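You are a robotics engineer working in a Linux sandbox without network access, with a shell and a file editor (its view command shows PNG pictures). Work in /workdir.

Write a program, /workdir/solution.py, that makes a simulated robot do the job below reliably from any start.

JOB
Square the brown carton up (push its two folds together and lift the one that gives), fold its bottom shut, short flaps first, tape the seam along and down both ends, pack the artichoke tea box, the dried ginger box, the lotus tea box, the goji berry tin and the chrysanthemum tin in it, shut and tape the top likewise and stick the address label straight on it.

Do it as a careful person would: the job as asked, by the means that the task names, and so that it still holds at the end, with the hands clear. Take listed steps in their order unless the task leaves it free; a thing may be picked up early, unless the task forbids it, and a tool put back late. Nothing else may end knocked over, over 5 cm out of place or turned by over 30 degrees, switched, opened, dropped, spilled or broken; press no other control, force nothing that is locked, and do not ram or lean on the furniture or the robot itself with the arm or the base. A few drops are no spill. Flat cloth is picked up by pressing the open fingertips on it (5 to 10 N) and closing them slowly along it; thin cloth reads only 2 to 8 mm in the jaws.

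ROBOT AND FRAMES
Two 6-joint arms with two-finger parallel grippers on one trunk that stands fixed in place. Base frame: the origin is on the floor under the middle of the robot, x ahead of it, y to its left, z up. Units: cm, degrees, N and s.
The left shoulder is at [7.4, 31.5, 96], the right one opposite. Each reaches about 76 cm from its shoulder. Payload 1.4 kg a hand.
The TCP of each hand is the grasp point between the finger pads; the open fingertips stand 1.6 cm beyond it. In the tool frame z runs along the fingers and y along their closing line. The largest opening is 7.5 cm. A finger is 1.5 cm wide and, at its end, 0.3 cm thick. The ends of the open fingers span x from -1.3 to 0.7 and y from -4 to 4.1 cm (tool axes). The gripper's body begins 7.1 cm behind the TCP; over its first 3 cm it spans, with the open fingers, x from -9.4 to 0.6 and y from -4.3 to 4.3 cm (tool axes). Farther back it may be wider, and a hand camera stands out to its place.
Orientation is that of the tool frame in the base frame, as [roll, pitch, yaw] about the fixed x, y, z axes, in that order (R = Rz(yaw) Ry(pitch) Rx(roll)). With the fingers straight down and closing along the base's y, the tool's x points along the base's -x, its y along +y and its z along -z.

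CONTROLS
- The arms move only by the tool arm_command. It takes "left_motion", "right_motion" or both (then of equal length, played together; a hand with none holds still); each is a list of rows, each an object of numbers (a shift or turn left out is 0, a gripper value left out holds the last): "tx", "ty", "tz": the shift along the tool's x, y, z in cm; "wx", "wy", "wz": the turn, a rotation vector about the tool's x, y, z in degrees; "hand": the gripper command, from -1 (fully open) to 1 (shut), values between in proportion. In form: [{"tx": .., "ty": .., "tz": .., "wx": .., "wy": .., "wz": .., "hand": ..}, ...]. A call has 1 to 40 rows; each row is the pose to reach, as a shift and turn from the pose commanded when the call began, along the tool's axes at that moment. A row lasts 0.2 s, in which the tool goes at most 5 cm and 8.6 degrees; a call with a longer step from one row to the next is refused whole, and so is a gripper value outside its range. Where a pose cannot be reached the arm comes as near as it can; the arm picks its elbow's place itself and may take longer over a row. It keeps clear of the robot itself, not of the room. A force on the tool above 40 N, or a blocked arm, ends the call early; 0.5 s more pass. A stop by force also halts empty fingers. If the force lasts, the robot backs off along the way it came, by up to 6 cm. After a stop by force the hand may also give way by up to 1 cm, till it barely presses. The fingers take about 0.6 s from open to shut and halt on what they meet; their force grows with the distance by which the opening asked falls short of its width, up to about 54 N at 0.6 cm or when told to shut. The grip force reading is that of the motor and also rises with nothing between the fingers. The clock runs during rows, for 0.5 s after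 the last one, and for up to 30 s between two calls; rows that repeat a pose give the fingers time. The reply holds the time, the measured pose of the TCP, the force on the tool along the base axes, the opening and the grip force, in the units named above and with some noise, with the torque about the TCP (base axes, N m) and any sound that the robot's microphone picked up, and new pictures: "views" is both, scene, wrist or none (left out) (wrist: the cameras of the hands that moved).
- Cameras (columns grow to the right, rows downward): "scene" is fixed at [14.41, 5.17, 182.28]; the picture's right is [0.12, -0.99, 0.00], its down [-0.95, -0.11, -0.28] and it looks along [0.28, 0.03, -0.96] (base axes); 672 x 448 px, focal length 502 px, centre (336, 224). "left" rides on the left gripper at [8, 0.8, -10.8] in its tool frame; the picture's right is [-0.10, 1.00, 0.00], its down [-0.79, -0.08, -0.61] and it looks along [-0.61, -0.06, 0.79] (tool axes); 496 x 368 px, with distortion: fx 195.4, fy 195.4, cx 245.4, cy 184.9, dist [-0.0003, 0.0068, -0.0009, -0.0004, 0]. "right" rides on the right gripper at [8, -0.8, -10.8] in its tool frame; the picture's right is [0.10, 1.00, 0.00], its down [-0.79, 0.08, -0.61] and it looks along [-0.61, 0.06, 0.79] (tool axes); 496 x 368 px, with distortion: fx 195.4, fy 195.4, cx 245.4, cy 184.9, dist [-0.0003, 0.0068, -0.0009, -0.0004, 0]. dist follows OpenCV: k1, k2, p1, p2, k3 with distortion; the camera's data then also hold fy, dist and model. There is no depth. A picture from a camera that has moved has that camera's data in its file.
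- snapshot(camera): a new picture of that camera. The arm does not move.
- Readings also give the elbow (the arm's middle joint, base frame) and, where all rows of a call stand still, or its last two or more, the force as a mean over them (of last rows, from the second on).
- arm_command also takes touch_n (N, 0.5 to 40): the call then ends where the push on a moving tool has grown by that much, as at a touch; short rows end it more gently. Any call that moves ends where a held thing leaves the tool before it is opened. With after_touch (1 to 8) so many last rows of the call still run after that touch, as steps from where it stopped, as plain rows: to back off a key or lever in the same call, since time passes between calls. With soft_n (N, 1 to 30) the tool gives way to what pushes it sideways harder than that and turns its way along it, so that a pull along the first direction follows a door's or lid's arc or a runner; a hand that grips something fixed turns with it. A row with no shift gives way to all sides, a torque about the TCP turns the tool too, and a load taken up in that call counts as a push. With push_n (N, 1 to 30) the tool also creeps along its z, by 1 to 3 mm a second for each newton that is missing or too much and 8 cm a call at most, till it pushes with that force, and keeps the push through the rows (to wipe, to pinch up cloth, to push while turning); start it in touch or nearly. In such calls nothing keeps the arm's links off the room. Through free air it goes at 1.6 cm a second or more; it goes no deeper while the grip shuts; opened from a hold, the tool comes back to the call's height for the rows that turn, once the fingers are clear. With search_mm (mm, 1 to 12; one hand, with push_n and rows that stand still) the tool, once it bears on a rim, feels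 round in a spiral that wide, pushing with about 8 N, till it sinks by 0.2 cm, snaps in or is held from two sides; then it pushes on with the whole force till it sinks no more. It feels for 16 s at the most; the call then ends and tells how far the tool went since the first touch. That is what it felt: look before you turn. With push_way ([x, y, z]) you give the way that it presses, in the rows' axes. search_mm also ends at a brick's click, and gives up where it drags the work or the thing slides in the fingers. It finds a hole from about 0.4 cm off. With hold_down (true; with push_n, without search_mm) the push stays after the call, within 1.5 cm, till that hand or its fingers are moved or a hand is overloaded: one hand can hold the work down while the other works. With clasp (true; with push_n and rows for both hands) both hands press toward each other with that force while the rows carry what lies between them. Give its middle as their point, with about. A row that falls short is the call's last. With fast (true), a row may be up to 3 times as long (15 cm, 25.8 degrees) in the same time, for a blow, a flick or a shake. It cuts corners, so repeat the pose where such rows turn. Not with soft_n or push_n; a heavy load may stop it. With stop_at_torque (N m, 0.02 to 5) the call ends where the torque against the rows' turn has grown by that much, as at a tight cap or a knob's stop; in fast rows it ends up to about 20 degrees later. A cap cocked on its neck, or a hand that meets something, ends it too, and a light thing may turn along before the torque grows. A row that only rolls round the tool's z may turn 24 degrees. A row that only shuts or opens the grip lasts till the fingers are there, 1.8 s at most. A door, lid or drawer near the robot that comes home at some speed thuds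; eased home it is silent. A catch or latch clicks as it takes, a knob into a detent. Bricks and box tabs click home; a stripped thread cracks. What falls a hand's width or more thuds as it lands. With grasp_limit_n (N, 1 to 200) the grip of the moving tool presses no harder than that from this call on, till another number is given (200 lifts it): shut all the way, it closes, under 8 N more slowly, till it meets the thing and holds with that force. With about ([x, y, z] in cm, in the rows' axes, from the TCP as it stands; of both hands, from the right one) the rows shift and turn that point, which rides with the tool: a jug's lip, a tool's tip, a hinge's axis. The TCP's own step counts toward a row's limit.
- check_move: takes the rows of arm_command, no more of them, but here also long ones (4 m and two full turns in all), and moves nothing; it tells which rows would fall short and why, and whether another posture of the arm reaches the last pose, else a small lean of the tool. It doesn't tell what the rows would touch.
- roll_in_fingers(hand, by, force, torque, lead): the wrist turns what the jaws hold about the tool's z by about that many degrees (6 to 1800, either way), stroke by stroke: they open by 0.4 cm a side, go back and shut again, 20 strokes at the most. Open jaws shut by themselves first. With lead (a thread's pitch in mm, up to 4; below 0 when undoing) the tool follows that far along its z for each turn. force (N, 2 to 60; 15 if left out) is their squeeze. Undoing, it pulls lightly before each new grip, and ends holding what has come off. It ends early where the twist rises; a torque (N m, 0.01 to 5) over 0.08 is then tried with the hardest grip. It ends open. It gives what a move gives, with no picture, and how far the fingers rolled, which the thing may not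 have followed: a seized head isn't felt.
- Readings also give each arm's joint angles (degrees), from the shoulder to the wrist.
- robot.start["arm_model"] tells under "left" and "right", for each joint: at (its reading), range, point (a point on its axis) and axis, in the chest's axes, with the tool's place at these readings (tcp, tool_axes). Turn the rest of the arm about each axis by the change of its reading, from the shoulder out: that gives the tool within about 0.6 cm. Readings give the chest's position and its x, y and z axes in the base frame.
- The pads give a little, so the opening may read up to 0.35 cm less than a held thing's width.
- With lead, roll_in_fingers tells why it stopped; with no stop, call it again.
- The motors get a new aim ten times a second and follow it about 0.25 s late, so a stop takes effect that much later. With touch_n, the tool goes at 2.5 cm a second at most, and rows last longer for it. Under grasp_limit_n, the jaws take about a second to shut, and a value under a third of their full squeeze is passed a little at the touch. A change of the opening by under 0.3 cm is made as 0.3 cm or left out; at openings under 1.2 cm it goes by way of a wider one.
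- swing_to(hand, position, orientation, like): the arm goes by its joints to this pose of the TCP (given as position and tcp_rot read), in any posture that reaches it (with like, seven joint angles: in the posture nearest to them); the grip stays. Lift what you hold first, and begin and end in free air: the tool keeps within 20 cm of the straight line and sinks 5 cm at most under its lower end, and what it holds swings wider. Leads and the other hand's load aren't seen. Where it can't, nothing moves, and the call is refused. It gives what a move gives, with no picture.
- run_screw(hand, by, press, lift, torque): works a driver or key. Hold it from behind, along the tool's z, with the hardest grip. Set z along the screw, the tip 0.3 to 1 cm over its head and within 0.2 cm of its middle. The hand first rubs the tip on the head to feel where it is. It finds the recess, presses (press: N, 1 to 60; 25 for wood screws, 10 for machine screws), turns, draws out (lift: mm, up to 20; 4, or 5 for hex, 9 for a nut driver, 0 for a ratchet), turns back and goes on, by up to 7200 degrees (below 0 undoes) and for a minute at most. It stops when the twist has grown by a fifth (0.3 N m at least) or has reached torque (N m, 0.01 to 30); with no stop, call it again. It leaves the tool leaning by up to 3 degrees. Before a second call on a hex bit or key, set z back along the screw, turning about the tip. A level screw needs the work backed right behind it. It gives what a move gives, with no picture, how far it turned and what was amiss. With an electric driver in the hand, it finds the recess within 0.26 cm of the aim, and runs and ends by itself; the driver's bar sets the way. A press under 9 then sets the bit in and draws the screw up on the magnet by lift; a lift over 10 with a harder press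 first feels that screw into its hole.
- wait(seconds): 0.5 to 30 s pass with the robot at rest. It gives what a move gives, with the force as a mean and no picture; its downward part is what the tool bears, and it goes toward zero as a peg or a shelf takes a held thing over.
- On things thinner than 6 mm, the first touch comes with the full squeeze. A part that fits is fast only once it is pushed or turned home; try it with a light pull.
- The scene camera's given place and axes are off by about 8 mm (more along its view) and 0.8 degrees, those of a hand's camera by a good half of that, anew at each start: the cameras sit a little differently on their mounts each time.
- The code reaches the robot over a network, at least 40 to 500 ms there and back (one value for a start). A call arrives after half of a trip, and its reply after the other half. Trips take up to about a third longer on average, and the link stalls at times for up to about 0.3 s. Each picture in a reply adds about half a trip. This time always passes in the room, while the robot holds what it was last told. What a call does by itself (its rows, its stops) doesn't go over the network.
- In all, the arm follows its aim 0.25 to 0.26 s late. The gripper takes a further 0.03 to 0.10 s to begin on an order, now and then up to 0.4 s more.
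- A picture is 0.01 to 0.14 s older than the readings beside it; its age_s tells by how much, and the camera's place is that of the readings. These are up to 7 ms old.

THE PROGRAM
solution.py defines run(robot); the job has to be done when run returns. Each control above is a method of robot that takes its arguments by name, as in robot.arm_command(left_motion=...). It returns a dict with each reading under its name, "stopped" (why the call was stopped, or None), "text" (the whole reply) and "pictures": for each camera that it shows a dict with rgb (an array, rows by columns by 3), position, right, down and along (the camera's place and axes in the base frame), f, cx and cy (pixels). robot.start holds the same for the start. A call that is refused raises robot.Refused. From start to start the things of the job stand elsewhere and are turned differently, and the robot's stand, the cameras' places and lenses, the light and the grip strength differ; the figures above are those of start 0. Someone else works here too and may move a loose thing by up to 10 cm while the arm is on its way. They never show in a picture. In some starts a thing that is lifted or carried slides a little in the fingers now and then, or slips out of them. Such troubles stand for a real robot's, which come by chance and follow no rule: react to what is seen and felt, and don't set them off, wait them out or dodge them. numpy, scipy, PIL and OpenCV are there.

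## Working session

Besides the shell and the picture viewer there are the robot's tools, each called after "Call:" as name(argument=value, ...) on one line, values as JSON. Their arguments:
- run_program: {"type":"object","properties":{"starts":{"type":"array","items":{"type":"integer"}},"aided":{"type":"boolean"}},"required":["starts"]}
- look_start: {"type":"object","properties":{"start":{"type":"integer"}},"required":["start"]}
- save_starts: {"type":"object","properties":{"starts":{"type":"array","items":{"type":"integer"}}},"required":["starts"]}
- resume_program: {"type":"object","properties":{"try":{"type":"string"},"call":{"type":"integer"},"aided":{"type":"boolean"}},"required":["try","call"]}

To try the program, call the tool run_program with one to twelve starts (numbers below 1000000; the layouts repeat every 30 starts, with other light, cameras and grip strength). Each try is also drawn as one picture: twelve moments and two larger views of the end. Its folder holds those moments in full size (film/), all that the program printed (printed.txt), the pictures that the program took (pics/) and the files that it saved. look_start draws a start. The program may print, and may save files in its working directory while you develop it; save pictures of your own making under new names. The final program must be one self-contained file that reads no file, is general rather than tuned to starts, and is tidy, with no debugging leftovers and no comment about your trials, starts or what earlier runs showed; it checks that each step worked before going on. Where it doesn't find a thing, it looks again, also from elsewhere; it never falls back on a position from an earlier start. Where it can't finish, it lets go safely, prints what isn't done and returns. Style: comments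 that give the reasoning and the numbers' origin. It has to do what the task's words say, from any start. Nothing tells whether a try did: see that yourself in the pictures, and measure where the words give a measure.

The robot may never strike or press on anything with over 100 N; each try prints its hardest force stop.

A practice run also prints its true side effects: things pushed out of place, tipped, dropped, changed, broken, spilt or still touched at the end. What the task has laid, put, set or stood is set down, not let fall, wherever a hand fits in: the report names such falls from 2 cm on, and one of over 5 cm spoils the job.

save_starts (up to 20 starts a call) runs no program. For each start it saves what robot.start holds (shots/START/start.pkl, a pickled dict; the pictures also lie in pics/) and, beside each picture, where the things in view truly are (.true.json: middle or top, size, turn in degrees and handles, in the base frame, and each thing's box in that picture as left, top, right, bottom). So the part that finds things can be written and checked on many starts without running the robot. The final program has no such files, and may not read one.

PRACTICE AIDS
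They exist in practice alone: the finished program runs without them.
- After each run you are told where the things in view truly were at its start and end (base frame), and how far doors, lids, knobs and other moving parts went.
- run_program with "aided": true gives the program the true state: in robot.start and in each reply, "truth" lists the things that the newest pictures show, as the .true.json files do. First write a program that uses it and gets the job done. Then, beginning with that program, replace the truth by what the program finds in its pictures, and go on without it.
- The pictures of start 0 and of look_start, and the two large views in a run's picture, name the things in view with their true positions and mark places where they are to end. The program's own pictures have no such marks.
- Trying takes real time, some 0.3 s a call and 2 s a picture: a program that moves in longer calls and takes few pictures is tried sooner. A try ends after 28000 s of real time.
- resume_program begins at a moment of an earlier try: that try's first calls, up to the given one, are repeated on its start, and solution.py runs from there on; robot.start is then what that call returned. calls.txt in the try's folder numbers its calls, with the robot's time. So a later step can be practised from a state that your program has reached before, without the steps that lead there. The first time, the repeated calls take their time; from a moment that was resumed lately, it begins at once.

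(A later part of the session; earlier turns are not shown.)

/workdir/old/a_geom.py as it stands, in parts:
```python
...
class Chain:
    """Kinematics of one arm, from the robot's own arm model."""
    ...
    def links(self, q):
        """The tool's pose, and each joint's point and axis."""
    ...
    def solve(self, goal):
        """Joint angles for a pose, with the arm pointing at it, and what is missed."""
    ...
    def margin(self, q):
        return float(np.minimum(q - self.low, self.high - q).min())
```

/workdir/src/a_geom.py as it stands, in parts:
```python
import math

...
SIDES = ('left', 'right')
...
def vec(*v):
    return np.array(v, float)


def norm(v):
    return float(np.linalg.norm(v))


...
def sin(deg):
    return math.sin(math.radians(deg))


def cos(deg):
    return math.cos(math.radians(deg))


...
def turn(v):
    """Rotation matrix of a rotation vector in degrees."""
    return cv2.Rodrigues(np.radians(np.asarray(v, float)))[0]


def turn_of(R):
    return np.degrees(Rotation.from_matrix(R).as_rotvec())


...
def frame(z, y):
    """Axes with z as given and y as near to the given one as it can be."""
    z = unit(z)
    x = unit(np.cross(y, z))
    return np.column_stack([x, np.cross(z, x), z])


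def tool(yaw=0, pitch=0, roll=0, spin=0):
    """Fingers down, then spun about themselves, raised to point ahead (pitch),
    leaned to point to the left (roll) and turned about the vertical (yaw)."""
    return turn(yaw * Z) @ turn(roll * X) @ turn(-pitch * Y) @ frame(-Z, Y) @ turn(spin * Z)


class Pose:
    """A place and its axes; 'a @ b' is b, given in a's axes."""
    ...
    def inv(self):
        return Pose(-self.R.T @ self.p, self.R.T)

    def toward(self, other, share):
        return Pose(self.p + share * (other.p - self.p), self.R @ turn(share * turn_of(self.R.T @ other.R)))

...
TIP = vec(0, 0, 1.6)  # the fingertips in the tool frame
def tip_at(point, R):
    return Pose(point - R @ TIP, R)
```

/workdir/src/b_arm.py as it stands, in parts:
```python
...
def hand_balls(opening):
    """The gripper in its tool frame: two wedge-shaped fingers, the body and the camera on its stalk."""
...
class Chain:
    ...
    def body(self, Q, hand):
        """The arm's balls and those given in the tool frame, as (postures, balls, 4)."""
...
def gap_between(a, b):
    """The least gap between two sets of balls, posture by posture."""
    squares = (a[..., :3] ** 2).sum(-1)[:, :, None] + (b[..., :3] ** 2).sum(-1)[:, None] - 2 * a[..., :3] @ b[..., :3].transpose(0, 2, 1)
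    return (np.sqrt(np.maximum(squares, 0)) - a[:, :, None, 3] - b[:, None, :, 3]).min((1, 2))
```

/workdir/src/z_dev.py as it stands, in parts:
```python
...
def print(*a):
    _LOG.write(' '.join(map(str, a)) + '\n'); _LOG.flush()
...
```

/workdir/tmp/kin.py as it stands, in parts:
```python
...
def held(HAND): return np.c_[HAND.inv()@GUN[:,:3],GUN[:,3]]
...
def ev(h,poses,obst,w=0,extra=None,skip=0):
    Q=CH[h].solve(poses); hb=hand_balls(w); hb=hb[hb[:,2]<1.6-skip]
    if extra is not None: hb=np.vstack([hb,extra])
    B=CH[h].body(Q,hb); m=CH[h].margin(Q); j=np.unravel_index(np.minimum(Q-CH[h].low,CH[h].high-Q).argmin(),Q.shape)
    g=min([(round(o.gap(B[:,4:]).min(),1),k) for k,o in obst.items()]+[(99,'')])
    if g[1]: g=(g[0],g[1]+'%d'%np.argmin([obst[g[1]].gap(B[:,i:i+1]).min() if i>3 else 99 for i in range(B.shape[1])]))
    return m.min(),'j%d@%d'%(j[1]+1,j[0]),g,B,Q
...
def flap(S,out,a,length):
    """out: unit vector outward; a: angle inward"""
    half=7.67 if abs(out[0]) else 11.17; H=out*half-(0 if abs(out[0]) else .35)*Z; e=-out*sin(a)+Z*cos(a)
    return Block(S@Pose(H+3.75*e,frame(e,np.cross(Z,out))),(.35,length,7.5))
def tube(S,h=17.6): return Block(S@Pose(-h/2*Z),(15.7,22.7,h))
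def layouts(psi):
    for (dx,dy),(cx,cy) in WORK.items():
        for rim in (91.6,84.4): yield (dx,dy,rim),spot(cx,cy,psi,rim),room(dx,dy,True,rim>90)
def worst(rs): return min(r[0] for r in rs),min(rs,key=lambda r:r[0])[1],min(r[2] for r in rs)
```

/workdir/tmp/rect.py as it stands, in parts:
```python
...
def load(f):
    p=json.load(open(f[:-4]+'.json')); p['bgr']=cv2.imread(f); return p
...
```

```bash
cd /workdir && python3 - <<'E'
import json,glob,pickle
for n in range(30):
    T={}
    for f in glob.glob('shots/%d/pics/000_*.true.json'%n):
        for t in json.load(open(f))['things']: T[t['name']]=t
    s=pickle.load(open('shots/%d/start.pkl'%n,'rb'))
    g=lambda k: '%5.1f %5.1f %4.0f'%(*T[k]['centre'][:2],T[k]['yaw']) if k in T else '       --       '
    print('%2d'%n,'C',g('brown carton'),'| G',g('red tape gun'),'| F',g('label feeder'),'| L',g('address label')[:11],'| lot',g('lotus tea box'),'| chr',g('chrysanthemum tin')[:11],'| cam',[round(v) for v in s['pictures']['scene']['position']])
print(s['arm_model']['left']['range'],s['arm_model']['right']['range'])
E
```

```text
 0 C  44.8   3.5  -79 | G  39.3  34.0  -90 | F  58.3 -30.7  -77 | L  55.8 -31.3 | lot  50.5  36.3  -91 | chr  52.9  25.5 | cam [14, 5, 182]
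 1 C  36.8   4.4  -75 | G  34.3  34.0  -90 | F  49.2 -31.3 -127 | L  47.1 -29.7 | lot  45.3  35.5  -89 | chr  48.2  24.8 | cam [2, 10, 178]
 2 C  41.8   1.0  -90 | G        --        | F        --        | L  52.7 -31.5 | lot  48.4  22.2   -5 | chr  59.4  23.9 | cam [18, 24, 181]
 3 C  41.8   1.0  -90 | G  34.3  29.0  -90 | F  55.3 -31.5  -90 | L  52.7 -31.5 | lot  45.2  31.5  -90 | chr  47.8  20.7 | cam [13, 9, 182]
 4 C  33.2   0.4  -82 | G        --        | F        --        | L  46.9 -31.6 | lot  40.4  30.1  -88 | chr  43.3  19.4 | cam [0, 41, 209]
 5 C  38.2   3.7  -80 | G        --        | F        --        | L  49.2 -30.4 | lot  45.2  36.5  -90 | chr  47.8  25.7 | cam [-4, 43, 209]
 6 C  35.6   7.3  -83 | G        --        | F        --        | L  45.5 -26.2 | lot  40.2  41.5  -90 | chr  42.8  30.7 | cam [10, 35, 178]
 7 C  31.1   0.5  -84 | G        --        | F        --        | L  41.8 -35.3 | lot  40.2  31.5  -90 | chr  42.8  20.7 | cam [-8, 25, 210]
 8 C  46.8   6.0  -90 | G  39.3  34.0  -90 | F  58.5 -26.3  -74 | L  56.0 -27.0 | lot  50.2  36.5  -90 | chr  52.8  25.7 | cam [-10, 71, 195]
 9 C  42.3  -0.9  -78 | G        --        | F        --        | L  55.1 -32.6 | lot  50.2  31.5  -90 | chr  52.8  20.7 | cam [22, 13, 183]
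10 C  46.8   6.0  -90 | G  39.3  34.0  -90 | F        --        | L  57.7 -26.5 | lot  50.2  36.5  -90 | chr  52.8  25.7 | cam [25, 19, 181]
11 C  44.3  10.1  -81 | G  39.3  39.0  -90 | F        --        | L  52.4 -26.5 | lot  50.2  41.5  -90 | chr  52.8  30.7 | cam [21, 21, 181]
12 C  46.8   1.1  -90 | G  39.3  29.0  -90 | F        --        | L  57.6 -30.8 | lot  50.2  31.5  -90 | chr  52.8  20.7 | cam [23, 37, 177]
13 C  31.6   4.8  -83 | G        --        | F        --        | L  45.8 -30.6 | lot  40.5  35.2  -91 | chr  42.9  24.4 | cam [10, 21, 179]
14 C  41.4   4.6  -88 | G        --        | F        --        | L  55.2 -31.2 | lot  50.2  36.5  -90 | chr  52.8  25.7 | cam [10, 35, 213]
15 C  39.7   0.4  -84 | G  34.4  29.2  -90 | F  50.3 -35.6  -66 | L  47.9 -36.7 | lot  45.2  31.5  -90 | chr  47.8  20.7 | cam [12, 9, 184]
16 C  46.8  11.0  -90 | G  39.3  39.0  -90 | F  60.3 -21.5  -90 | L  57.7 -21.5 | lot  50.2  41.5  -90 | chr  52.8  30.7 | cam [13, -9, 182]
17 C  41.7  -3.0  -88 | G  34.3  25.3  -90 | F  47.9 -36.6  -85 | L  45.3 -36.8 | lot  45.2  26.5  -90 | chr  47.8  15.7 | cam [10, 27, 179]
18 C  48.4  -0.9  -85 | G  44.3  29.0  -90 | F  58.9 -36.3 -116 | L  56.6 -35.2 | lot  55.2  31.5  -90 | chr  57.8  20.7 | cam [24, 28, 185]
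19 C  41.6  -0.1  -81 | G  38.8  30.2  -91 | F  55.3 -34.5 -113 | L  52.9 -33.4 | lot  50.4  30.1  -88 | chr  53.3  19.4 | cam [10, 11, 181]
20 C  40.3  -2.7  -88 | G        --        | F        --        | L  49.8 -36.2 | lot  45.2  31.5  -90 | chr  47.8  20.7 | cam [12, 11, 183]
21 C  36.4   4.1  -84 | G        --        | F        --        | L  44.5 -27.7 | lot  40.2  36.5  -90 | chr  42.8  25.7 | cam [3, 26, 174]
22 C  41.8  11.0  -90 | G  34.3  39.0  -90 | F  55.3 -21.5  -90 | L  52.7 -21.5 | lot  45.2  41.5  -90 | chr  47.8  30.7 | cam [11, 12, 181]
23 C  41.0  -0.1  -75 | G  34.3  29.0  -90 | F  53.9 -31.1  -85 | L  51.3 -31.3 | lot  45.2  30.4  -90 | chr  47.8  19.6 | cam [2, 22, 179]
24 C        --        | G  39.3  29.0  -90 | F  57.5 -32.2  -94 | L  54.9 -32.1 | lot  50.1  40.9  -90 | chr  52.7  30.1 | cam [7, -4, 181]
25 C  45.6  -1.7  -71 | G        --        | F        --        | L  53.3 -35.4 | lot  50.2  31.5  -90 | chr  52.8  20.7 | cam [16, 37, 179]
26 C  46.8   1.0  -90 | G        --        | F        --        | L  57.7 -31.5 | lot  50.2  31.5  -90 | chr  52.8  20.7 | cam [6, 42, 210]
27 C  46.8   1.0  -90 | G        --        | F        --        | L  57.7 -31.5 | lot  50.2  31.5  -90 | chr  52.8  20.7 | cam [21, 40, 178]
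28 C        --        | G  39.3  29.0  -90 | F        --        | L  57.7 -31.5 | lot  50.2  31.5  -90 | chr  52.8  20.7 | cam [12, -8, 212]
29 C  46.8   1.0  -90 | G  39.3  29.0  -90 | F  60.3 -31.5  -90 | L  57.7 -31.5 | lot  50.2  31.5  -90 | chr  52.8  20.7 | cam [20, 2, 185]
[[-148.0, 173.0], [-88.0, 118.0], [0.0, 0.0], [2.0, 175.0], [-88.0, 88.0], [2.0, 178.0], [-118.0, 118.0]] [[-148.0, 173.0], [-88.0, 118.0], [0.0, 0.0], [2.0, 175.0], [-88.0, 88.0], [2.0, 178.0], [-118.0, 118.0]]
```

```bash
cd /workdir/tmp && cat > s10.py <<'E'
from kin import *
psi=-48; L=list(layouts(psi))
# bar holder: wedge down, sideways
BAR=math.degrees(math.atan2(9.4-1.2,8.7))
print('bar lean',BAR)
def bar(S,sg,yaw,x,z,lean=None): # sg=+1: wrist on +Y side
    return S@Pose([x,0,z],turn(yaw*Z))@tip_at(vec(0,-6*sg,0),tool(90*sg,-(90-BAR)))
for sg in (1,-1):
  for yaw in (-20,-10,0,10,20):
    rs=[ev('left',[bar(S,sg,yaw,2,z) for z in(12,4,0)],dict(o,near=flap(S,-X,0,22),far=flap(S,X,0,22)),0) for k,S,o in L]; print(sg,yaw,worst(rs), rs[0][4][-1])
def roll(S,sg,end,p,spin,a,back=0,y=9,r=5.8): return S@Pose(sg*7.67*X)@Pose(R=turn(-sg*a*Y))@tip_at(vec(0,end*y,r)-back*tool(-90*end,p)[:,2],tool(-90*end,p,0,spin))
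for p in (45,55,65,75):
    rs=[];gap=99
    for k,S,o in L:
        r=ev('right',[roll(S,-1,-1,p,0,a,b) for a,b in((0,4),(0,0),(25,0),(48,0),(78,0),(78,3))],dict(o,tube=tube(S,10),far=flap(S,X,0,22)),.4); rs.append(r)
        gap=min(gap,gap_between(r[3][:4],ev('left',[bar(S,1,0,2,0)],{},0)[3]).min())
    print('right near',p,worst(rs),round(gap,1))
for p in (35,45,55,65,75):
  for spin in (0,180):
    rs=[ev('left',[roll(S,1,1,p,spin,a,b) for a,b in((0,4),(0,0),(25,0),(48,0),(75,0),(75,3))],dict(o,tube=tube(S,10),near=flap(S,-X,75,22)),.4) for k,S,o in L]
    print('left far',p,spin,worst(rs),[round(r[0]) for r in rs])
E
python3 s10.py
```

```text
bar lean 43.30535293146285
1 -20 (np.float64(-48.77791930453765), 'j4@0', (np.float64(-3.6), 'far10')) [ 30.5  78.9  13.8 120.2  54.8  41.7]
1 -10 (np.float64(-45.14030495378722), 'j4@0', (np.float64(-3.1), 'far10')) [ 29.4  78.1  13.8 115.1  50.3  51.5]
1 0 (np.float64(-40.39755687129937), 'j4@0', (np.float64(-2.8), 'far10')) [ 28.6  77.1  13.8 108.6  46.7  62.8]
1 10 (np.float64(-34.10753943741716), 'j4@0', (np.float64(-1.5), 'far10')) [28.1 63.5 39.4 87.4 44.2 75.7]
1 20 (np.float64(-16.66811074403053), 'j4@0', (np.float64(0.3), 'far10')) [27.9 52.1 60.7 67.3 43.3 89.8]
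-1 -20 (np.float64(-4.195683370551166), 'j6@0', (np.float64(0.8), 'far10')) [  51.9   40.1   82.7   40.8  134.4 -112.8]
-1 -10 (np.float64(-14.093009726264782), 'j4@0', (np.float64(-1.2), 'far10')) [ 52.3  47.2  69.7  57.2 136.4 -98.2]
-1 0 (np.float64(-22.902928987351345), 'j4@0', (np.float64(-2.7), 'far10')) [ 52.4  56.4  52.8  75.4 136.5 -83.6]
-1 10 (np.float64(-30.68786034986242), 'j4@0', (np.float64(-3.4), 'far10')) [ 52.   73.3  20.4 100.8 134.9 -70. ]
-1 20 (np.float64(-37.114142667501326), 'j4@0', (np.float64(-3.4), 'far10')) [ 51.4  77.5  13.8 111.5 131.9 -57.8]
right near 45 (np.float64(7.408731907704132), 'j5@5', (np.float64(-0.9), 'far40')) 2.8
right near 55 (np.float64(-2.778978431007232), 'j4@5', (np.float64(-0.7), 'plate15')) 3.1
right near 65 (np.float64(-22.740099912102593), 'j4@5', (np.float64(-2.5), 'plate15')) 3.2
right near 75 (np.float64(-43.1989872011832), 'j4@5', (np.float64(-3.7), 'plate15')) 3.2
left far 35 0 (np.float64(-44.41089982892365), 'j6@5', (np.float64(-1.0), 'near19')) [-31, -25, -31, -25, -44, -44, -28, -22, -30, -25, -43, -43]
left far 35 180 (np.float64(-33.098248750800025), 'j4@0', (np.float64(-0.6), 'near32')) [-29, -23, -29, -23, -33, -27, -27, -21, -28, -22, -33, -27]
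left far 45 0 (np.float64(-47.95733898058646), 'j6@4', (np.float64(-1.0), 'near19')) [-39, -39, -38, -38, -48, -48, -34, -28, -43, -43, -48, -48]
left far 45 180 (np.float64(-38.60245066349307), 'j4@0', (np.float64(-1.4), 'toy10')) [-34, -28, -34, -28, -39, -32, -32, -26, -33, -28, -38, -32]
left far 55 0 (np.float64(-58.9195687123937), 'j6@3', (np.float64(-1.0), 'near32')) [-46, -46, -47, -47, -59, -59, -53, -53, -48, -48, -59, -59]
left far 55 180 (np.float64(-52.81705561395131), 'j4@5', (np.float64(-1.7), 'toy10')) [-40, -35, -40, -34, -53, -45, -38, -32, -40, -35, -53, -45]
left far 65 0 (np.float64(-67.4500578926914), 'j4@5', (np.float64(-2.3), 'board15')) [-62, -54, -62, -54, -67, -60, -61, -61, -62, -55, -67, -60]
left far 65 180 (np.float64(-63.39897957288153), 'j4@5', (np.float64(-1.7), 'tube41')) [-57, -51, -57, -50, -63, -57, -52, -45, -58, -52, -63, -57]
left far 75 0 (np.float64(-72.26896883322087), 'j4@5', (np.float64(-1.1), 'board15')) [-71, -64, -71, -63, -72, -65, -69, -62, -71, -64, -72, -65]
left far 75 180 (np.float64(-69.45846470126537), 'j4@5', (np.float64(-2.1), 'tube41')) [-68, -61, -67, -61, -69, -63, -66, -60, -68, -62, -69, -63]
```

```bash
cd /workdir/tmp && cat > s11.py <<'E'
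from kin import *
def roll(S,sg,end,p,a,back=0,y=9,r=5.8,yaw=0): return S@Pose(sg*7.67*X)@Pose(R=turn(-sg*a*Y))@tip_at(vec(0,end*y,r)-back*tool(-90*end,p)[:,2],tool(-90*end,p))
def holder(S,rho,yaw,p,x,z):
    R=turn(rho*X)@tool(yaw,p); sg=1 if rho>0 else -1   # rho>0: points to +Y, leans to -Y; tip A (+Y side) is the high one
    return S@Pose(vec(x,sg*4.9,z)-R@vec(0,sg*4.05,1.6),R)
for psi in (-48,-35):
  L=list(layouts(psi)); c=[]
  RB=[ev('right',[roll(S,-1,-1,45,a,b) for a,b in((0,0),(25,0),(48,0))],{},.4)[3] for k,S,o in L]
  for rho in (-25,25):
    for yaw in (-20,-10,0,10,20):
      for p in (15,25,30,35):
        for x in (2,3,4):
            rs=[ev('left',[holder(S,rho,yaw,p,x,z) for z in(11,4,-.3)],dict(o,near=flap(S,-X,0,22),n2=flap(S,-X,25,22),n3=flap(S,-X,45,22),far=flap(S,X,0,22)),7.5) for k,S,o in L]; w=worst(rs)
            gap=min(gap_between(b,r[3][-1:]).min() for b,r in zip(RB,rs))
            c.append((min(w[0]/10,w[2][0]+.3,gap/3),rho,yaw,p,x,round(w[0]),w[1],float(w[2][0]),w[2][1],round(float(gap),1),[round(r[0]) for r in rs]))
  for rho in (-25,25):
    for r in sorted([k for k in c if k[1]==rho],reverse=True)[:4]: print(psi,*r[1:])
E
python3 s11.py
```

```text
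-48 -25 0 35 4 2 j3@0 -0.7 near17 5.2 [31, 48, 35, 51, 32, 49, 30, 49, 2, 34, 30, 46]
-48 -25 10 30 2 -3 j3@0 -0.8 n331 4.5 [23, 41, 26, 43, 25, 42, 24, 42, -3, 32, 23, 39]
-48 -25 -10 35 3 -1 j3@0 -0.8 near17 5.4 [30, 47, 34, 51, 30, 46, 31, 50, -1, 33, 27, 43]
-48 -25 -10 35 2 12 j3@0 -0.8 n331 5.0 [32, 48, 35, 51, 30, 46, 34, 51, 12, 37, 27, 44]
-48 25 -20 30 3 22 j3@0 -0.5 n244 0.4 [28, 46, 30, 47, 36, 52, 24, 42, 22, 42, 35, 52]
-48 25 0 35 4 33 j3@0 -0.7 near17 -1.1 [43, 59, 43, 60, 50, 55, 36, 54, 33, 51, 50, 59]
-48 25 0 30 3 24 j3@0 -0.7 n344 -1.3 [34, 51, 35, 51, 43, 58, 27, 45, 24, 45, 42, 59]
-48 25 0 25 2 11 j3@0 -0.8 n344 -1.4 [24, 42, 26, 43, 35, 52, 16, 36, 11, 38, 35, 51]
-35 -25 20 30 3 13 j3@0 -0.5 n231 4.3 [27, 44, 30, 47, 31, 47, 26, 44, 13, 38, 29, 45]
-35 -25 -20 35 2 27 j3@0 -0.6 n336 5.3 [43, 53, 45, 54, 40, 48, 45, 56, 27, 46, 38, 48]
-35 -25 0 35 4 24 j3@0 -0.7 near17 5.2 [41, 57, 43, 59, 42, 58, 41, 57, 24, 45, 40, 56]
-35 -25 0 30 3 11 j3@0 -0.7 n331 5.1 [31, 48, 35, 51, 33, 50, 32, 49, 11, 37, 31, 47]
-35 25 -20 30 3 10 j3@0 -0.5 n244 -0.1 [22, 40, 24, 41, 32, 49, 15, 35, 10, 36, 32, 48]
-35 25 -10 30 2 18 j3@0 -0.8 n344 -1.1 [26, 43, 27, 43, 35, 52, 18, 37, 18, 40, 35, 51]
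-35 25 -20 35 4 22 j3@0 -0.9 n344 0.7 [31, 48, 32, 49, 39, 55, 26, 44, 22, 44, 39, 55]
-35 25 0 35 4 21 j3@0 -0.7 near17 -2.0 [34, 51, 35, 51, 44, 60, 24, 45, 21, 43, 44, 60]
```

```bash
cd /workdir && rm -f src/x_base.py src/x_move.py src/b_move.py && cat > src/c_move.py <<'E'


# ---------------------------------------------------------------- moving the arms

STIFFNESS = vec(80, 80, 80, 10, 10, 10)  # N m per radian, from how far the tool gives under a known force
ROW_S = 0.2
CLEAR, APART = 3, 7  # gaps kept on the way: to things, and between the arms (the robot itself halts at 5)


class Trouble(Exception):
    """A step has not worked."""


def other(side):
    return 'right' if side == 'left' else 'left'


class Arms:
    """Moves the arms to poses in the base frame. The joints are soft, so the pose sent (the
    aim) lies beyond the pose wanted (the goal) by what the push and the load will bend them."""

    def __init__(self, robot, obstacles):
        self.robot, self.obstacles, self.reply = robot, obstacles, robot.start
        self.chain = {s: Chain(robot.start, s) for s in SIDES}
        self.goal = {s: self.pose(s) for s in SIDES}
        self.aim = dict(self.goal)
        self.adrift = set()  # arms whose aim the robot has changed on its own
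        self.load = dict.fromkeys(SIDES)  # a weight as an upward force, and its point in the tool frame
        self.held = dict.fromkeys(SIDES, np.zeros((0, 4)))  # balls in the tool frame
        self.dice = np.random.default_rng(0)

    def call(self, control, **args):
        self.reply = getattr(self.robot, control)(**args)
        trace(self, control, self.reply)  #D
        return self.reply

    def pose(self, side):
        angles = self.reply[side + '_tcp_rot']
        return Pose(self.reply[side + '_position'], Rotation.from_euler('xyz', angles, degrees=True).as_matrix())

    def tip(self, side):
        return self.pose(side) @ TIP

    def width(self, side):
        return self.reply[side + '_width']

    def hand(self, side):
        return np.vstack([hand_balls(self.width(side)), self.held[side]])

    def balls(self, side, pose):
        return self.chain[side].body(self.chain[side].solve([pose]), self.hand(side))

    def aims(self, side, goals):
        chain, aims = self.chain[side], []
        for goal, q in zip(goals, chain.solve(goals)):
            pushes = [push for push in (goal.push, self.load[side]) if push]
            if pushes:
                now, (points, axes) = chain.pose(q), chain.links(q)
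                torque = sum(np.cross(axes, (now @ at - points) / 100) @ force for force, at in pushes)
                goal = chain.pose(q + np.degrees(torque / STIFFNESS)) @ now.inv() @ goal
            aims.append(goal)
        return aims

    def move(self, speed=20, spin=40, opening=None, rest=0, **args):
        """Straight lines through the poses given as left= and right= (cm/s, degrees/s), then
        so many rows of rest. Tells whether the arms went all the way."""
        goals = {s: args.pop(s) for s in SIDES if s in args}
        goals = {s: [g] if isinstance(g, Pose) else g for s, g in goals.items()}
        ways = {s: self.aims(s, g) for s, g in goals.items()}
        rows = {s: [self.aim[s]] for s in ways}
        for k in range(max(map(len, ways.values()))):
            legs = {s: (rows[s][-1], way[min(k, len(way) - 1)]) for s, way in ways.items()}
            far, round_ = np.max([a.gap(b) for a, b in legs.values()], axis=0)
            count = max(1, math.ceil(max(far / speed, round_ / spin) / ROW_S - 1e-6))
            for s, (a, b) in legs.items():
                rows[s] += [a.toward(b, (i + 1) / count) for i in range(count)]
        rows = {s: r[1:] + r[-1:] * rest for s, r in rows.items()}
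        for first in range(0, len(next(iter(rows.values()))), 40):
            part = {s: r[first:first + 40] for s, r in rows.items()}
            reply = self.call('arm_command', **{s + '_motion': [self.row(s, p, opening) for p in part[s]] for s in part}, **args)
            self.goal.update({s: goals[s][-1] for s in part})
            self.aim.update({s: part[s][-1] for s in part})
            if reply['stopped'] or 'out of reach' in reply['text']:
                for s in part:
                    self.lose_aim(s, part[s], reply)
                return False
        return True

    def lose_aim(self, side, rows, reply):
        """After a stop the robot aims about where the tool is; after a row out of reach, about at that row."""
        short = re.search(r'out of reach[^\n]*?row (\d+)', reply['text'])
        self.goal[side] = self.pose(side)
        if short and not reply['stopped']:
            self.aim[side] = rows[min(max(int(short[1]) - 2, 0), len(rows) - 1)]
        else:
            self.aim[side] = self.goal[side]
        self.adrift.add(side)

    def row(self, side, pose, opening):
        step = self.aim[side].inv() @ pose
        row = dict(zip(('tx', 'ty', 'tz', 'wx', 'wy', 'wz'), map(float, np.r_[step.p, turn_of(step.R)].round(4))))
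        if opening and side in opening:
            row['hand'] = float(np.clip(1 - 2 * opening[side] / 7.5, -1, 1))
        return row

    def grip(self, side, opening, **args):
        self.move(**{side: self.goal[side]}, opening={side: opening}, rest=2, **args)
        return self.width(side)

    def wait(self, seconds):
        self.call('wait', seconds=seconds)

    def regain_aim(self, side):
        """Rows count from the robot's aim; swing_to sets that outright. Only in free air."""
        aim, = self.aims(side, [self.goal[side]])
        self.adrift.discard(side)
        try:
            self.call('swing_to', hand=side, position=aim.p.tolist(),
                      orientation=Rotation.from_matrix(aim.R).as_euler('xyz', degrees=True).tolist(),
                      like=self.reply[side + '_joint angles'])
            self.aim[side] = aim
        except self.robot.Refused:
            self.aim[side], = self.aims(side, [self.pose(side)])

    def travel(self, opening=None, **goals):
        """Through free air to these poses, round whatever is in the way; both arms at once where they can."""
        for _ in range(3):
            blocks = self.obstacles()
            if len(goals) == 2 and self.together(goals, blocks, opening):
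                return
            order = sorted(goals, key=lambda s: -gap_between(self.balls(s, goals[s]), self.balls(other(s), self.goal[other(s)]))[0])
            if all(self.follow({s: self.route(s, goals[s], blocks, self.balls(other(s), self.goal[other(s)]))}, opening) for s in order):
                return
            for side in list(self.adrift):
                self.move(**{side: self.pose(side) + 2 * Z}, speed=8)
        raise Trouble('an arm cannot get where it has to go')

    def together(self, goals, blocks, opening):
        routes = {s: self.route(s, goals[s], blocks, None) for s in SIDES}
        count = max(rows[-1] for _, rows, _ in routes.values())
        left, right = (self.chain[s].body(resample(*routes[s][:2], count), self.hand(s)) for s in SIDES)
        gaps = gap_between(left, right)
        return gaps.min() > min(APART, gaps[0], gaps[-1]) - 0.5 and self.follow(routes, opening)

    def follow(self, routes, opening):
        count = max(rows[-1] for _, rows, _ in routes.values())
        ways = {s: self.chain[s].poses(resample(Q, rows, count))[1:-1] + [goal] for s, (Q, rows, goal) in routes.items()}
        if not self.move(**ways, speed=24, spin=42, opening=opening):
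            return False
        for side in self.adrift & set(routes):
            self.regain_aim(side)
        return True

    def route(self, side, goal, blocks, other_arm):
        """The way on which the joints turn evenly if that is free, else the best of many ways
        over two points in between. Gives postures, the rows it takes to get to each, and the goal."""
        chain, start = self.chain[side], self.goal[side]
        ends = chain.solve([start, goal])
        best = np.linspace(*ends, 4)
        cost, = self.shortfall(side, best[None], blocks, other_arm)
        for spread in (6, 10, 14, 5, 3):
            if cost <= 0:
                break
            shifts = self.dice.normal(0, spread / 2, (40, 2, 3)) + [0, 0, 0.7 * spread]
            if spread > 5:
                bases = [start.toward(goal, share) for pair in self.dice.uniform(0, 0.35, (40, 2)) for share in (pair[0], 1 - pair[1])]
            else:
                bases, shifts = chain.poses(best[1:3]) * 40, shifts - [0, 0, 0.5 * spread]
            vias = chain.solve([base + shift for base, shift in zip(bases, shifts.reshape(-1, 3))])
            vias = np.clip(vias, chain.low + 4, chain.high - 4).reshape(40, 2, 6)
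            ways = np.concatenate([np.tile(ends[0], (40, 1, 1)), vias, np.tile(ends[1], (40, 1, 1))], 1)
            costs = self.shortfall(side, ways, blocks, other_arm)
            pick = np.argmin(costs + 1e-4 * np.linalg.norm(np.diff(ways, axis=1), axis=2).sum(1))
            if costs[pick] < cost:
                best, cost = ways[pick], costs[pick]
        if cost > 0: note('route', side, 'short by %.1f' % cost)  #D
        Q = np.vstack([np.linspace(a, b, 12, endpoint=False) for a, b in zip(best, best[1:])] + [ends[1:]])
        poses = chain.poses(Q)
        steps = [a.gap(b) for a, b in zip(poses, poses[1:])]
        return Q, np.cumsum([0] + [max(far / 4.2, round_ / 7.6, 1e-6) for far, round_ in steps]), goal

    def shortfall(self, side, ways, blocks, other_arm):
        """By how much each way comes too near to anything. Near its ends it may be as near as they are."""
        shares = np.linspace(0, 1, 9, endpoint=False)[:, None]
        Q = (ways[:, :-1, None] * (1 - shares) + ways[:, 1:, None] * shares).reshape(len(ways), -1, 6)
        Q = np.concatenate([Q, ways[:, -1:]], 1)
        balls = self.chain[side].body(Q.reshape(-1, 6), self.hand(side))[:, 4:]
        gaps = [block.gap(balls) - CLEAR for block in blocks]
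        if other_arm is not None:
            gaps.append(gap_between(balls, other_arm) - APART)
        gaps = np.reshape(gaps, (-1, *Q.shape[:2]))
        places = balls[:, :, :3].mean(1).reshape(*Q.shape[:2], 3)
        wanted = np.minimum(0, np.minimum(*(gaps[..., k, None] + 0.1 * np.linalg.norm(places - places[:, k, None], axis=2) for k in (0, -1))))
        return np.maximum(wanted - 0.4 - gaps, 0).max((0, 2))

    def ease(self, side, poses, blocks, hand):
        """How comfortable poses are: the gap to things in cm, or less if a joint is near its end (8 degrees count 1 cm)."""
        chain = self.chain[side]
        Q = chain.solve(poses)
        balls = chain.body(Q, hand)[:, 4:]
        return np.min([chain.margin(Q) / 8] + [block.gap(balls) for block in blocks], axis=0)


def resample(Q, rows, count):
    at = np.linspace(0, rows[-1], max(2, math.ceil(count) + 1))
    return np.column_stack([np.interp(at, rows, q) for q in Q.T])
E
sed -i 's/^import math$/import math\nimport re/' src/a_geom.py
cat runs/014_start89/log.txt | cut -c1-210 | head -24; cat runs/014_start29/log.txt | cut -c1-210 | head -14;  cat runs/020_start329/log.txt | cut -c1-210 | head -14
```

```text
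   body (42.4 -1.7 81.9) yaw -3 pitch 1 C (42.3 -1.7 74.2) y-93 t0 lw=2 bw=178 
9 touch |l (42.9 9.1 74.1) e0.5 F[-5 5 2] |r (41.0 -27.8 74.7) e0.6 F[1 -6 0] w1.07 (-0.0 10.8 0.1) (-0.0 -26.1 0.7)
10 f10 |l (42.9 8.9 74.1) e0.2 F[-1 10 1] |r (41.3 -27.5 76.8) e0.3 F[0 -10 0] w1.03 th 6 span 0.49
11 f14 |l (42.8 8.8 74.2) e0.3 F[0 14 1] |r (41.3 -27.3 77.1) e0.5 F[-1 -14 1] w1.00 th 11 span 0.83
12 th20 |l (42.9 8.9 74.1) e0.2 F[5 10 -2] |r (41.3 -27.1 78.5) e0.9 F[0 -10 0] w1.03 th 15 dl (0.0 -0.2 0.0) dr (0.3 -0.2 -0.8)
13 th35 |l (42.9 9.0 74.1) e0.1 F[2 6 1] |r (41.4 -25.7 81.9) e1.1 F[0 -7 -1] w1.05 th 31 dl (-0.0 -0.1 -0.0) dr (0.3 -0.6 -0.9)
14 th55 |l (42.9 9.1 74.1) e0.0 F[3 4 2] |r (41.6 -22.0 86.0) e0.7 F[-4 -6 4] w1.07 th 53 dl (0.0 0.0 0.0) dr (0.3 -0.6 -0.4)
15 th75 |l (42.9 9.1 74.1) e0.0 F[5 6 0] |r (41.8 -16.5 88.7) e0.4 F[-1 -2 3] w1.09 th 78 dl (0.0 0.0 0.0) dr (0.3 0.2 0.1)
16 th90 |l (42.9 9.1 74.1) e0.1 F[1 4 1] |r (41.7 -12.2 89.1) e0.6 F[-1 -3 3] w1.10 th 95 dl (0.0 0.0 -0.0) dr (-0.1 0.6 -0.1)
17 shift |l (42.8 1.8 74.2) e0.8 F[-2 5 0] |r (39.0 -18.4 89.0) e0.6 F[-2 -1 3] w1.10 dl (0.1 -0.8 0.1) dr (-0.1 0.6 -0.2) C (41.0 -8.7 74.3) y-99 t1 lw=97 bw=83 ltf=2
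18 th100 |l (43.0 2.5 74.2) e0.2 F[-1 2 -1] |r (39.2 -17.1 88.6) e0.8 F[-3 -2 8] w1.12 C (40.9 -9.1 74.4) y-99 t1 lw=105 bw=75 ltf=2
21 th112 |r (39.6 -13.7 87.5) e0.7 F[0 -1 3] w1.10 dr (-0.4 -0.4 -0.6) C (40.9 -9.1 74.2) y-99 t0 lw=117 bw=63 ltf=1
22 th125 |r (39.9 -11.0 85.7) e1.1 F[-1 -2 2] w1.10 dr (-0.5 -0.6 -0.8) C (40.9 -9.1 74.2) y-99 t0 lw=130 bw=50 ltf=1
23 th135 |r (40.5 -9.7 84.8) e1.2 F[-2 -4 5] w1.10 dr (-0.1 -1.2 -0.0) C (41.0 -8.7 74.2) y-99 t0 lw=135 bw=45 ltf=1
26 back |r (39.3 -18.8 89.1) e0.3 F[4 1 1] w1.10 C (41.0 -8.7 74.2) y-98 t0 bw=84 ltf=1 rw=96
27 free |r (38.3 -22.9 92.8) e0.4 F[-1 1 -2] w1.10 C (41.0 -8.7 74.2) y-98 t0 bw=88 ltf=1 rw=92
   body (41.0 -8.7 81.9) yaw -8 pitch 0 C (41.0 -8.7 74.2) y-98 t0 lw=92 bw=88 ltf=1 rw=92 
31 rest C (41.0 -8.7 74.2) y-98 t0 lw=92 bw=88 ltf=1 rw=92
34 near |l (42.7 3.0 84.8) e0.5 F[-2 2 2] w3.00 |r (39.2 -20.0 85.0) e0.3 F[-2 -2 2] w3.00 
35 clasp |l (42.5 2.9 84.9) e0.2 F[-2 4 1] w3.00 |r (39.4 -19.9 85.3) e0.5 F[0 -4 4] w3.00 C (41.3 -9.1 74.2) y-100 t0 lw=94 bw=86 ltf=1 rw=94
36 air |l (39.3 4.6 92.7) e2.0 F[-3 0 1] w3.00 |r (36.3 -15.2 92.4) e2.0 F[-3 0 -1] w3.00 
   body (41.4 -9.2 81.9) yaw -10 pitch 0 C (41.4 -9.2 74.2) y-100 t0 lw=92 bw=88 ltf=1 rw=92 
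39 down |l (39.5 5.1 90.9) e1.3 F[0 0 1] |r (36.2 -15.9 90.6) e1.3 F[0 0 0] C (41.4 -9.2 74.2) y-100 t0 lw=92 bw=88 ltf=1 rw=92
40 arc |l (45.8 4.6 86.3) e0.7 F[-6 2 0] |r (42.7 -15.9 89.7) e3.8 F[-2 0 9] 
   body (41.9 -1.9 81.9) yaw -4 pitch 1 C (41.8 -1.9 74.2) y-94 t0 bw=178 lw=2 
9 touch |l (42.5 8.6 74.1) e0.7 F[-2 5 1] |r (40.0 -28.2 74.8) e0.5 F[1 -6 0] w1.06 (-0.1 10.6 0.1) (-0.1 -26.3 0.8)
10 f10 |l (42.5 8.5 74.1) e0.2 F[1 10 3] |r (40.3 -27.9 76.9) e0.3 F[-1 -10 0] w1.01 th 2 span 0.42
11 f14 |l (42.5 8.3 74.2) e0.3 F[2 13 1] |r (40.2 -27.7 77.0) e0.4 F[0 -15 1] w0.99 th 10 span 0.81
12 th20 |l (42.5 8.4 74.1) e0.2 F[-4 11 3] |r (40.1 -27.5 78.6) e0.9 F[-4 -9 1] w1.01 th 14 dl (-0.0 -0.2 0.1) dr (0.1 -0.2 -0.8)
13 th35 |l (42.5 8.6 74.1) e0.1 F[3 7 1] |r (40.5 -26.0 82.0) e1.1 F[0 -9 0] w1.06 th 31 dl (0.0 -0.1 0.1) dr (0.4 -0.5 -0.9)
14 th55 |l (42.5 8.6 74.1) e0.1 F[5 6 0] |r (40.7 -22.4 86.1) e0.8 F[0 -7 4] w1.08 th 54 dl (0.0 -0.0 0.1) dr (0.4 -0.5 -0.5)
15 th75 |l (42.5 8.6 74.1) e0.0 F[-3 6 3] |r (41.0 -16.9 88.7) e0.3 F[4 -3 3] w1.08 th 78 dl (-0.0 -0.0 0.0) dr (0.2 0.2 -0.0)
16 th90 |l (42.5 8.6 74.1) e0.1 F[1 4 0] |r (40.9 -12.5 89.1) e0.8 F[-7 -4 1] w1.10 th 96 dl (0.0 -0.0 0.1) dr (-0.1 0.8 -0.2)
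17 shift |l (42.6 1.6 74.2) e0.8 F[-5 6 3] |r (39.1 -18.6 89.1) e0.6 F[3 -1 3] w1.10 dl (0.1 -0.8 0.1) dr (0.0 0.6 -0.2) C (40.8 -8.9 74.3) y-99 t1 bw=83 lw=97 ltf=2
18 th100 |l (42.9 2.4 74.2) e0.2 F[4 0 -2] |r (39.2 -17.4 88.7) e0.8 F[0 -4 6] w1.10 C (40.8 -9.1 74.4) y-99 t1 bw=77 lw=103 ltf=2
21 th112 |r (39.4 -13.9 87.6) e0.9 F[-2 0 3] w1.10 dr (-0.5 -0.4 -0.6) C (40.8 -9.1 74.2) y-99 t0 bw=64 lw=116 ltf=2
22 th125 |r (39.9 -11.2 85.9) e1.0 F[-3 -2 2] w1.10 dr (-0.5 -0.6 -0.7) C (40.8 -9.1 74.2) y-99 t0 bw=51 lw=129 ltf=2
23 th140 |r (40.9 -8.9 84.7) e1.3 F[-2 -4 9] w1.10 dr (0.1 -1.1 0.7) C (41.0 -7.9 74.2) y-98 t0 bw=45 lw=135 ltf=1
   body (42.4 -1.9 81.9) yaw -4 C (42.4 -1.9 74.2) y-94 t0 bw=178 lw=2 
9 touch |l (43.2 8.8 74.1) e0.5 F[1 5 1] |r (40.2 -28.0 74.7) e0.7 F[-1 -5 1] w1.07 (0.1 10.7 0.1) (-0.4 -26.2 0.7)
10 f10 |l (43.2 8.6 74.1) e0.2 F[-1 11 2] |r (40.6 -27.7 76.8) e0.4 F[0 -10 0] w1.04 th 4 span 0.45
11 f14 |l (43.2 8.5 74.2) e0.3 F[1 15 2] |r (40.6 -27.5 77.0) e0.5 F[1 -14 2] w1.00 th 11 span 0.80
12 th20 |l (43.2 8.6 74.2) e0.1 F[3 10 0] |r (40.4 -27.3 78.4) e0.9 F[0 -11 0] w1.04 th 16 dl (0.0 -0.1 0.1) dr (0.2 -0.2 -0.9)
13 th35 |l (43.2 8.7 74.1) e0.0 F[-2 7 2] |r (40.5 -25.8 82.0) e0.9 F[-2 -7 1] w1.04 th 31 dl (0.0 -0.1 0.0) dr (0.1 -0.5 -0.8)
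14 th55 |l (43.2 8.8 74.1) e0.1 F[1 7 2] |r (40.9 -22.3 85.9) e0.8 F[-4 -8 5] w1.07 th 53 dl (0.0 0.0 -0.0) dr (0.3 -0.6 -0.5)
15 th75 |l (43.2 8.9 74.1) e0.1 F[-2 3 2] |r (41.3 -16.6 88.7) e0.4 F[4 -4 3] w1.07 th 78 dl (-0.0 0.1 -0.0) dr (0.3 0.3 0.1)
16 th90 |l (43.2 8.9 74.1) e0.1 F[-1 4 1] |r (41.1 -12.3 89.1) e0.7 F[-6 -2 0] w1.11 th 95 dl (-0.0 0.1 -0.0) dr (-0.2 0.7 -0.1)
17 shift |l (42.8 1.9 74.2) e0.7 F[-6 6 1] |r (38.8 -18.3 89.0) e0.6 F[1 1 2] w1.11 dl (0.0 -0.7 0.1) dr (-0.0 0.6 -0.1) C (41.1 -8.7 74.3) y-99 t1 bw=82 lw=98 ltf=2
18 th100 |l (43.1 2.6 74.2) e0.2 F[0 4 -2] |r (39.0 -17.0 88.7) e0.7 F[-5 -4 7] w1.11 C (41.1 -8.9 74.4) y-100 t1 bw=76 lw=104 ltf=2
21 th112 |r (39.3 -13.7 87.6) e0.6 F[-1 0 2] w1.11 dr (-0.3 -0.3 -0.5) C (41.1 -8.9 74.2) y-100 t0 bw=63 lw=117 ltf=1
22 th125 |r (39.7 -10.9 85.8) e0.9 F[-5 -2 3] w1.11 dr (-0.4 -0.5 -0.7) C (41.1 -8.9 74.2) y-100 t0 bw=51 lw=129 ltf=1
23 th135 |r (40.2 -9.5 84.8) e1.0 F[4 -2 6] w1.11 dr (-0.1 -1.0 0.0) C (41.1 -8.6 74.2) y-99 t0 bw=45 lw=135 ltf=1
```

```bash
cd /workdir/tmp && cat s6.py && cat > s12.py <<'E'
from kin import *
psi=-45
def sp(S,sg,a,R,x,off=0):
    out=sg*Y; r=max(4.6,5.8-.65*a*a/8100); e=-out*sin(a)+Z*cos(a); n=out*cos(a)+Z*sin(a)
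    return S@tip_at(11.17*out-.35*Z+r*e+(.5+off)*n+x*X,R)
A=(0,30,60,90,110,126)
L=[l for l in layouts(psi) if l[0][0]<5]; best={}
for h,sg in (('left',1),('right',-1)):
    res=[]
    for yaw in (30,60,90) if sg<0 else (-15,0,15,30):
      for p in (0,10,18,26,34) if sg<0 else (18,26,30,34,38):
        for r0,r1 in ((25,11),(15,11),(15,5),(5,5),(25,20),(35,20)):
          for x in ((0,1.5,3) if sg>0 else (0,)):
            rs=[];own=99
            for k,S,o in L:
                R=lambda a: turn(-sg*(r0+(r1-r0)*a/126)*X)@tool(yaw,p)
                P=[sp(S,sg,0,R(0),x,off=3)]+[sp(S,sg,a,R(a),x) for a in A]
                r=ev(h,P,dict(o,near=flap(S,-X,0,22),far=flap(S,X,0,22)),0,skip=2); rs.append(r)
                own=min(own,min(flap(S,sg*Y,a,14.3).gap(r[3][i+1:i+2]).min() for i,a in enumerate(A)))
            w=worst(rs); g=gap_between(rs[0][3],best['left']).min() if sg<0 else 99
            res.append((min(w[0]/10,w[2][0]+.3,own+.9,(g-1)/3),yaw,p,r0,r1,x,round(w[0]),w[1],float(w[2][0]),w[2][1],round(float(own),1),round(float(g),1),rs[0][3]))
    res.sort(key=lambda r:-r[0]); best[h]=res[0][-1]
    for r in res[:6]: print(h,r[1:-1])
E
python3 s12.py
```

```text
from kin import *
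print(len(hand_balls(0))+14,len(GUN))
for psi in (-48,-55):
  for l0,l1 in ((-5,48),):
    rows=[];left=[]
    for (dx,dy),(cx,cy) in WORK.items():
        for rim in (91.9,84.8):
            S=spot(cx,cy,psi,rim); o=room(dx,dy,False,rim>90)
            P=[gun_pose(S,vec(0,y,z),l) for y,z,l in ((-14.3,-5.5,l0),(-12.6,-5.5,l0),(-12.6,0,l0),(-11,1.5,0),(-5,1.5,10),(2,1.5,10),(9,1.5,25),(14,1.5,40),(12.6,-5.5,l1),(15,-5.5,l1),(14,10,20))]
            m,j,g,B,Q=ev('left',P,o,2.2,held(HAND)); left.append('%.0f%s %s%s'%(m,j,*g)); r={}; n=len(GUN)
            for yaw in (135,150,165,180):
                for p in (45,55,65,72):
                    for yb in (-6,-3,0):
                        m2,j2,g2,B2,_=ev('right',[S@tip_at(vec(5.6,yb,0),tool(yaw,p))],dict(o,c=Block(S@Pose(-5*Z),(15.7,22.7,10))),0,skip=4)
                        r[yaw,p,yb]=(m2,gap_between(B[:,:-n],B2).min(),gap_between(B[:4,-n:],B2).min(),gap_between(B[4:,-n:],B2).min(),g2[0])
            rows.append(r)
    print(psi,' | '.join(left))
    sc={k:np.min([r[k] for r in rows],0) for k in rows[0]}
    for k in sorted(sc,key=lambda k:-min(sc[k][0]/2,sc[k][1]-3,sc[k][2],sc[k][3]*4,sc[k][4]*6))[:4]: print('   ',k,sc[k])
left (0, 34, 25, 11, 0, 11, 'j4@0', 0.6, 'near16', 0.3, 99.0)
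left (0, 30, 15, 11, 0, 15, 'j4@0', 0.8, 'near16', -0.0, 99.0)
left (0, 30, 15, 5, 0, 15, 'j4@0', 1.0, 'near16', -0.0, 99.0)
left (30, 30, 25, 11, 0, 9, 'j3@0', 0.6, 'near30', 0.1, 99.0)
left (30, 30, 25, 20, 0, 9, 'j3@0', 0.6, 'near30', 0.1, 99.0)
left (0, 34, 15, 11, 0, 23, 'j4@0', 0.6, 'near16', -0.1, 99.0)
right (90, 10, 35, 20, 0, 26, 'j3@0', 2.2, 'plate15', 0.6, 7.9)
right (60, 18, 25, 11, 0, 28, 'j3@0', 1.9, 'far39', 0.6, 6.9)
right (90, 18, 25, 11, 0, 28, 'j3@0', 2.7, 'plate15', 0.6, 7.6)
right (60, 26, 15, 5, 0, 30, 'j3@0', 1.4, 'near30', 0.6, 6.9)
right (90, 26, 15, 5, 0, 30, 'j3@0', 2.9, 'far42', 0.6, 7.9)
right (90, 26, 15, 11, 0, 30, 'j3@0', 2.9, 'far41', 0.5, 8.8)
```

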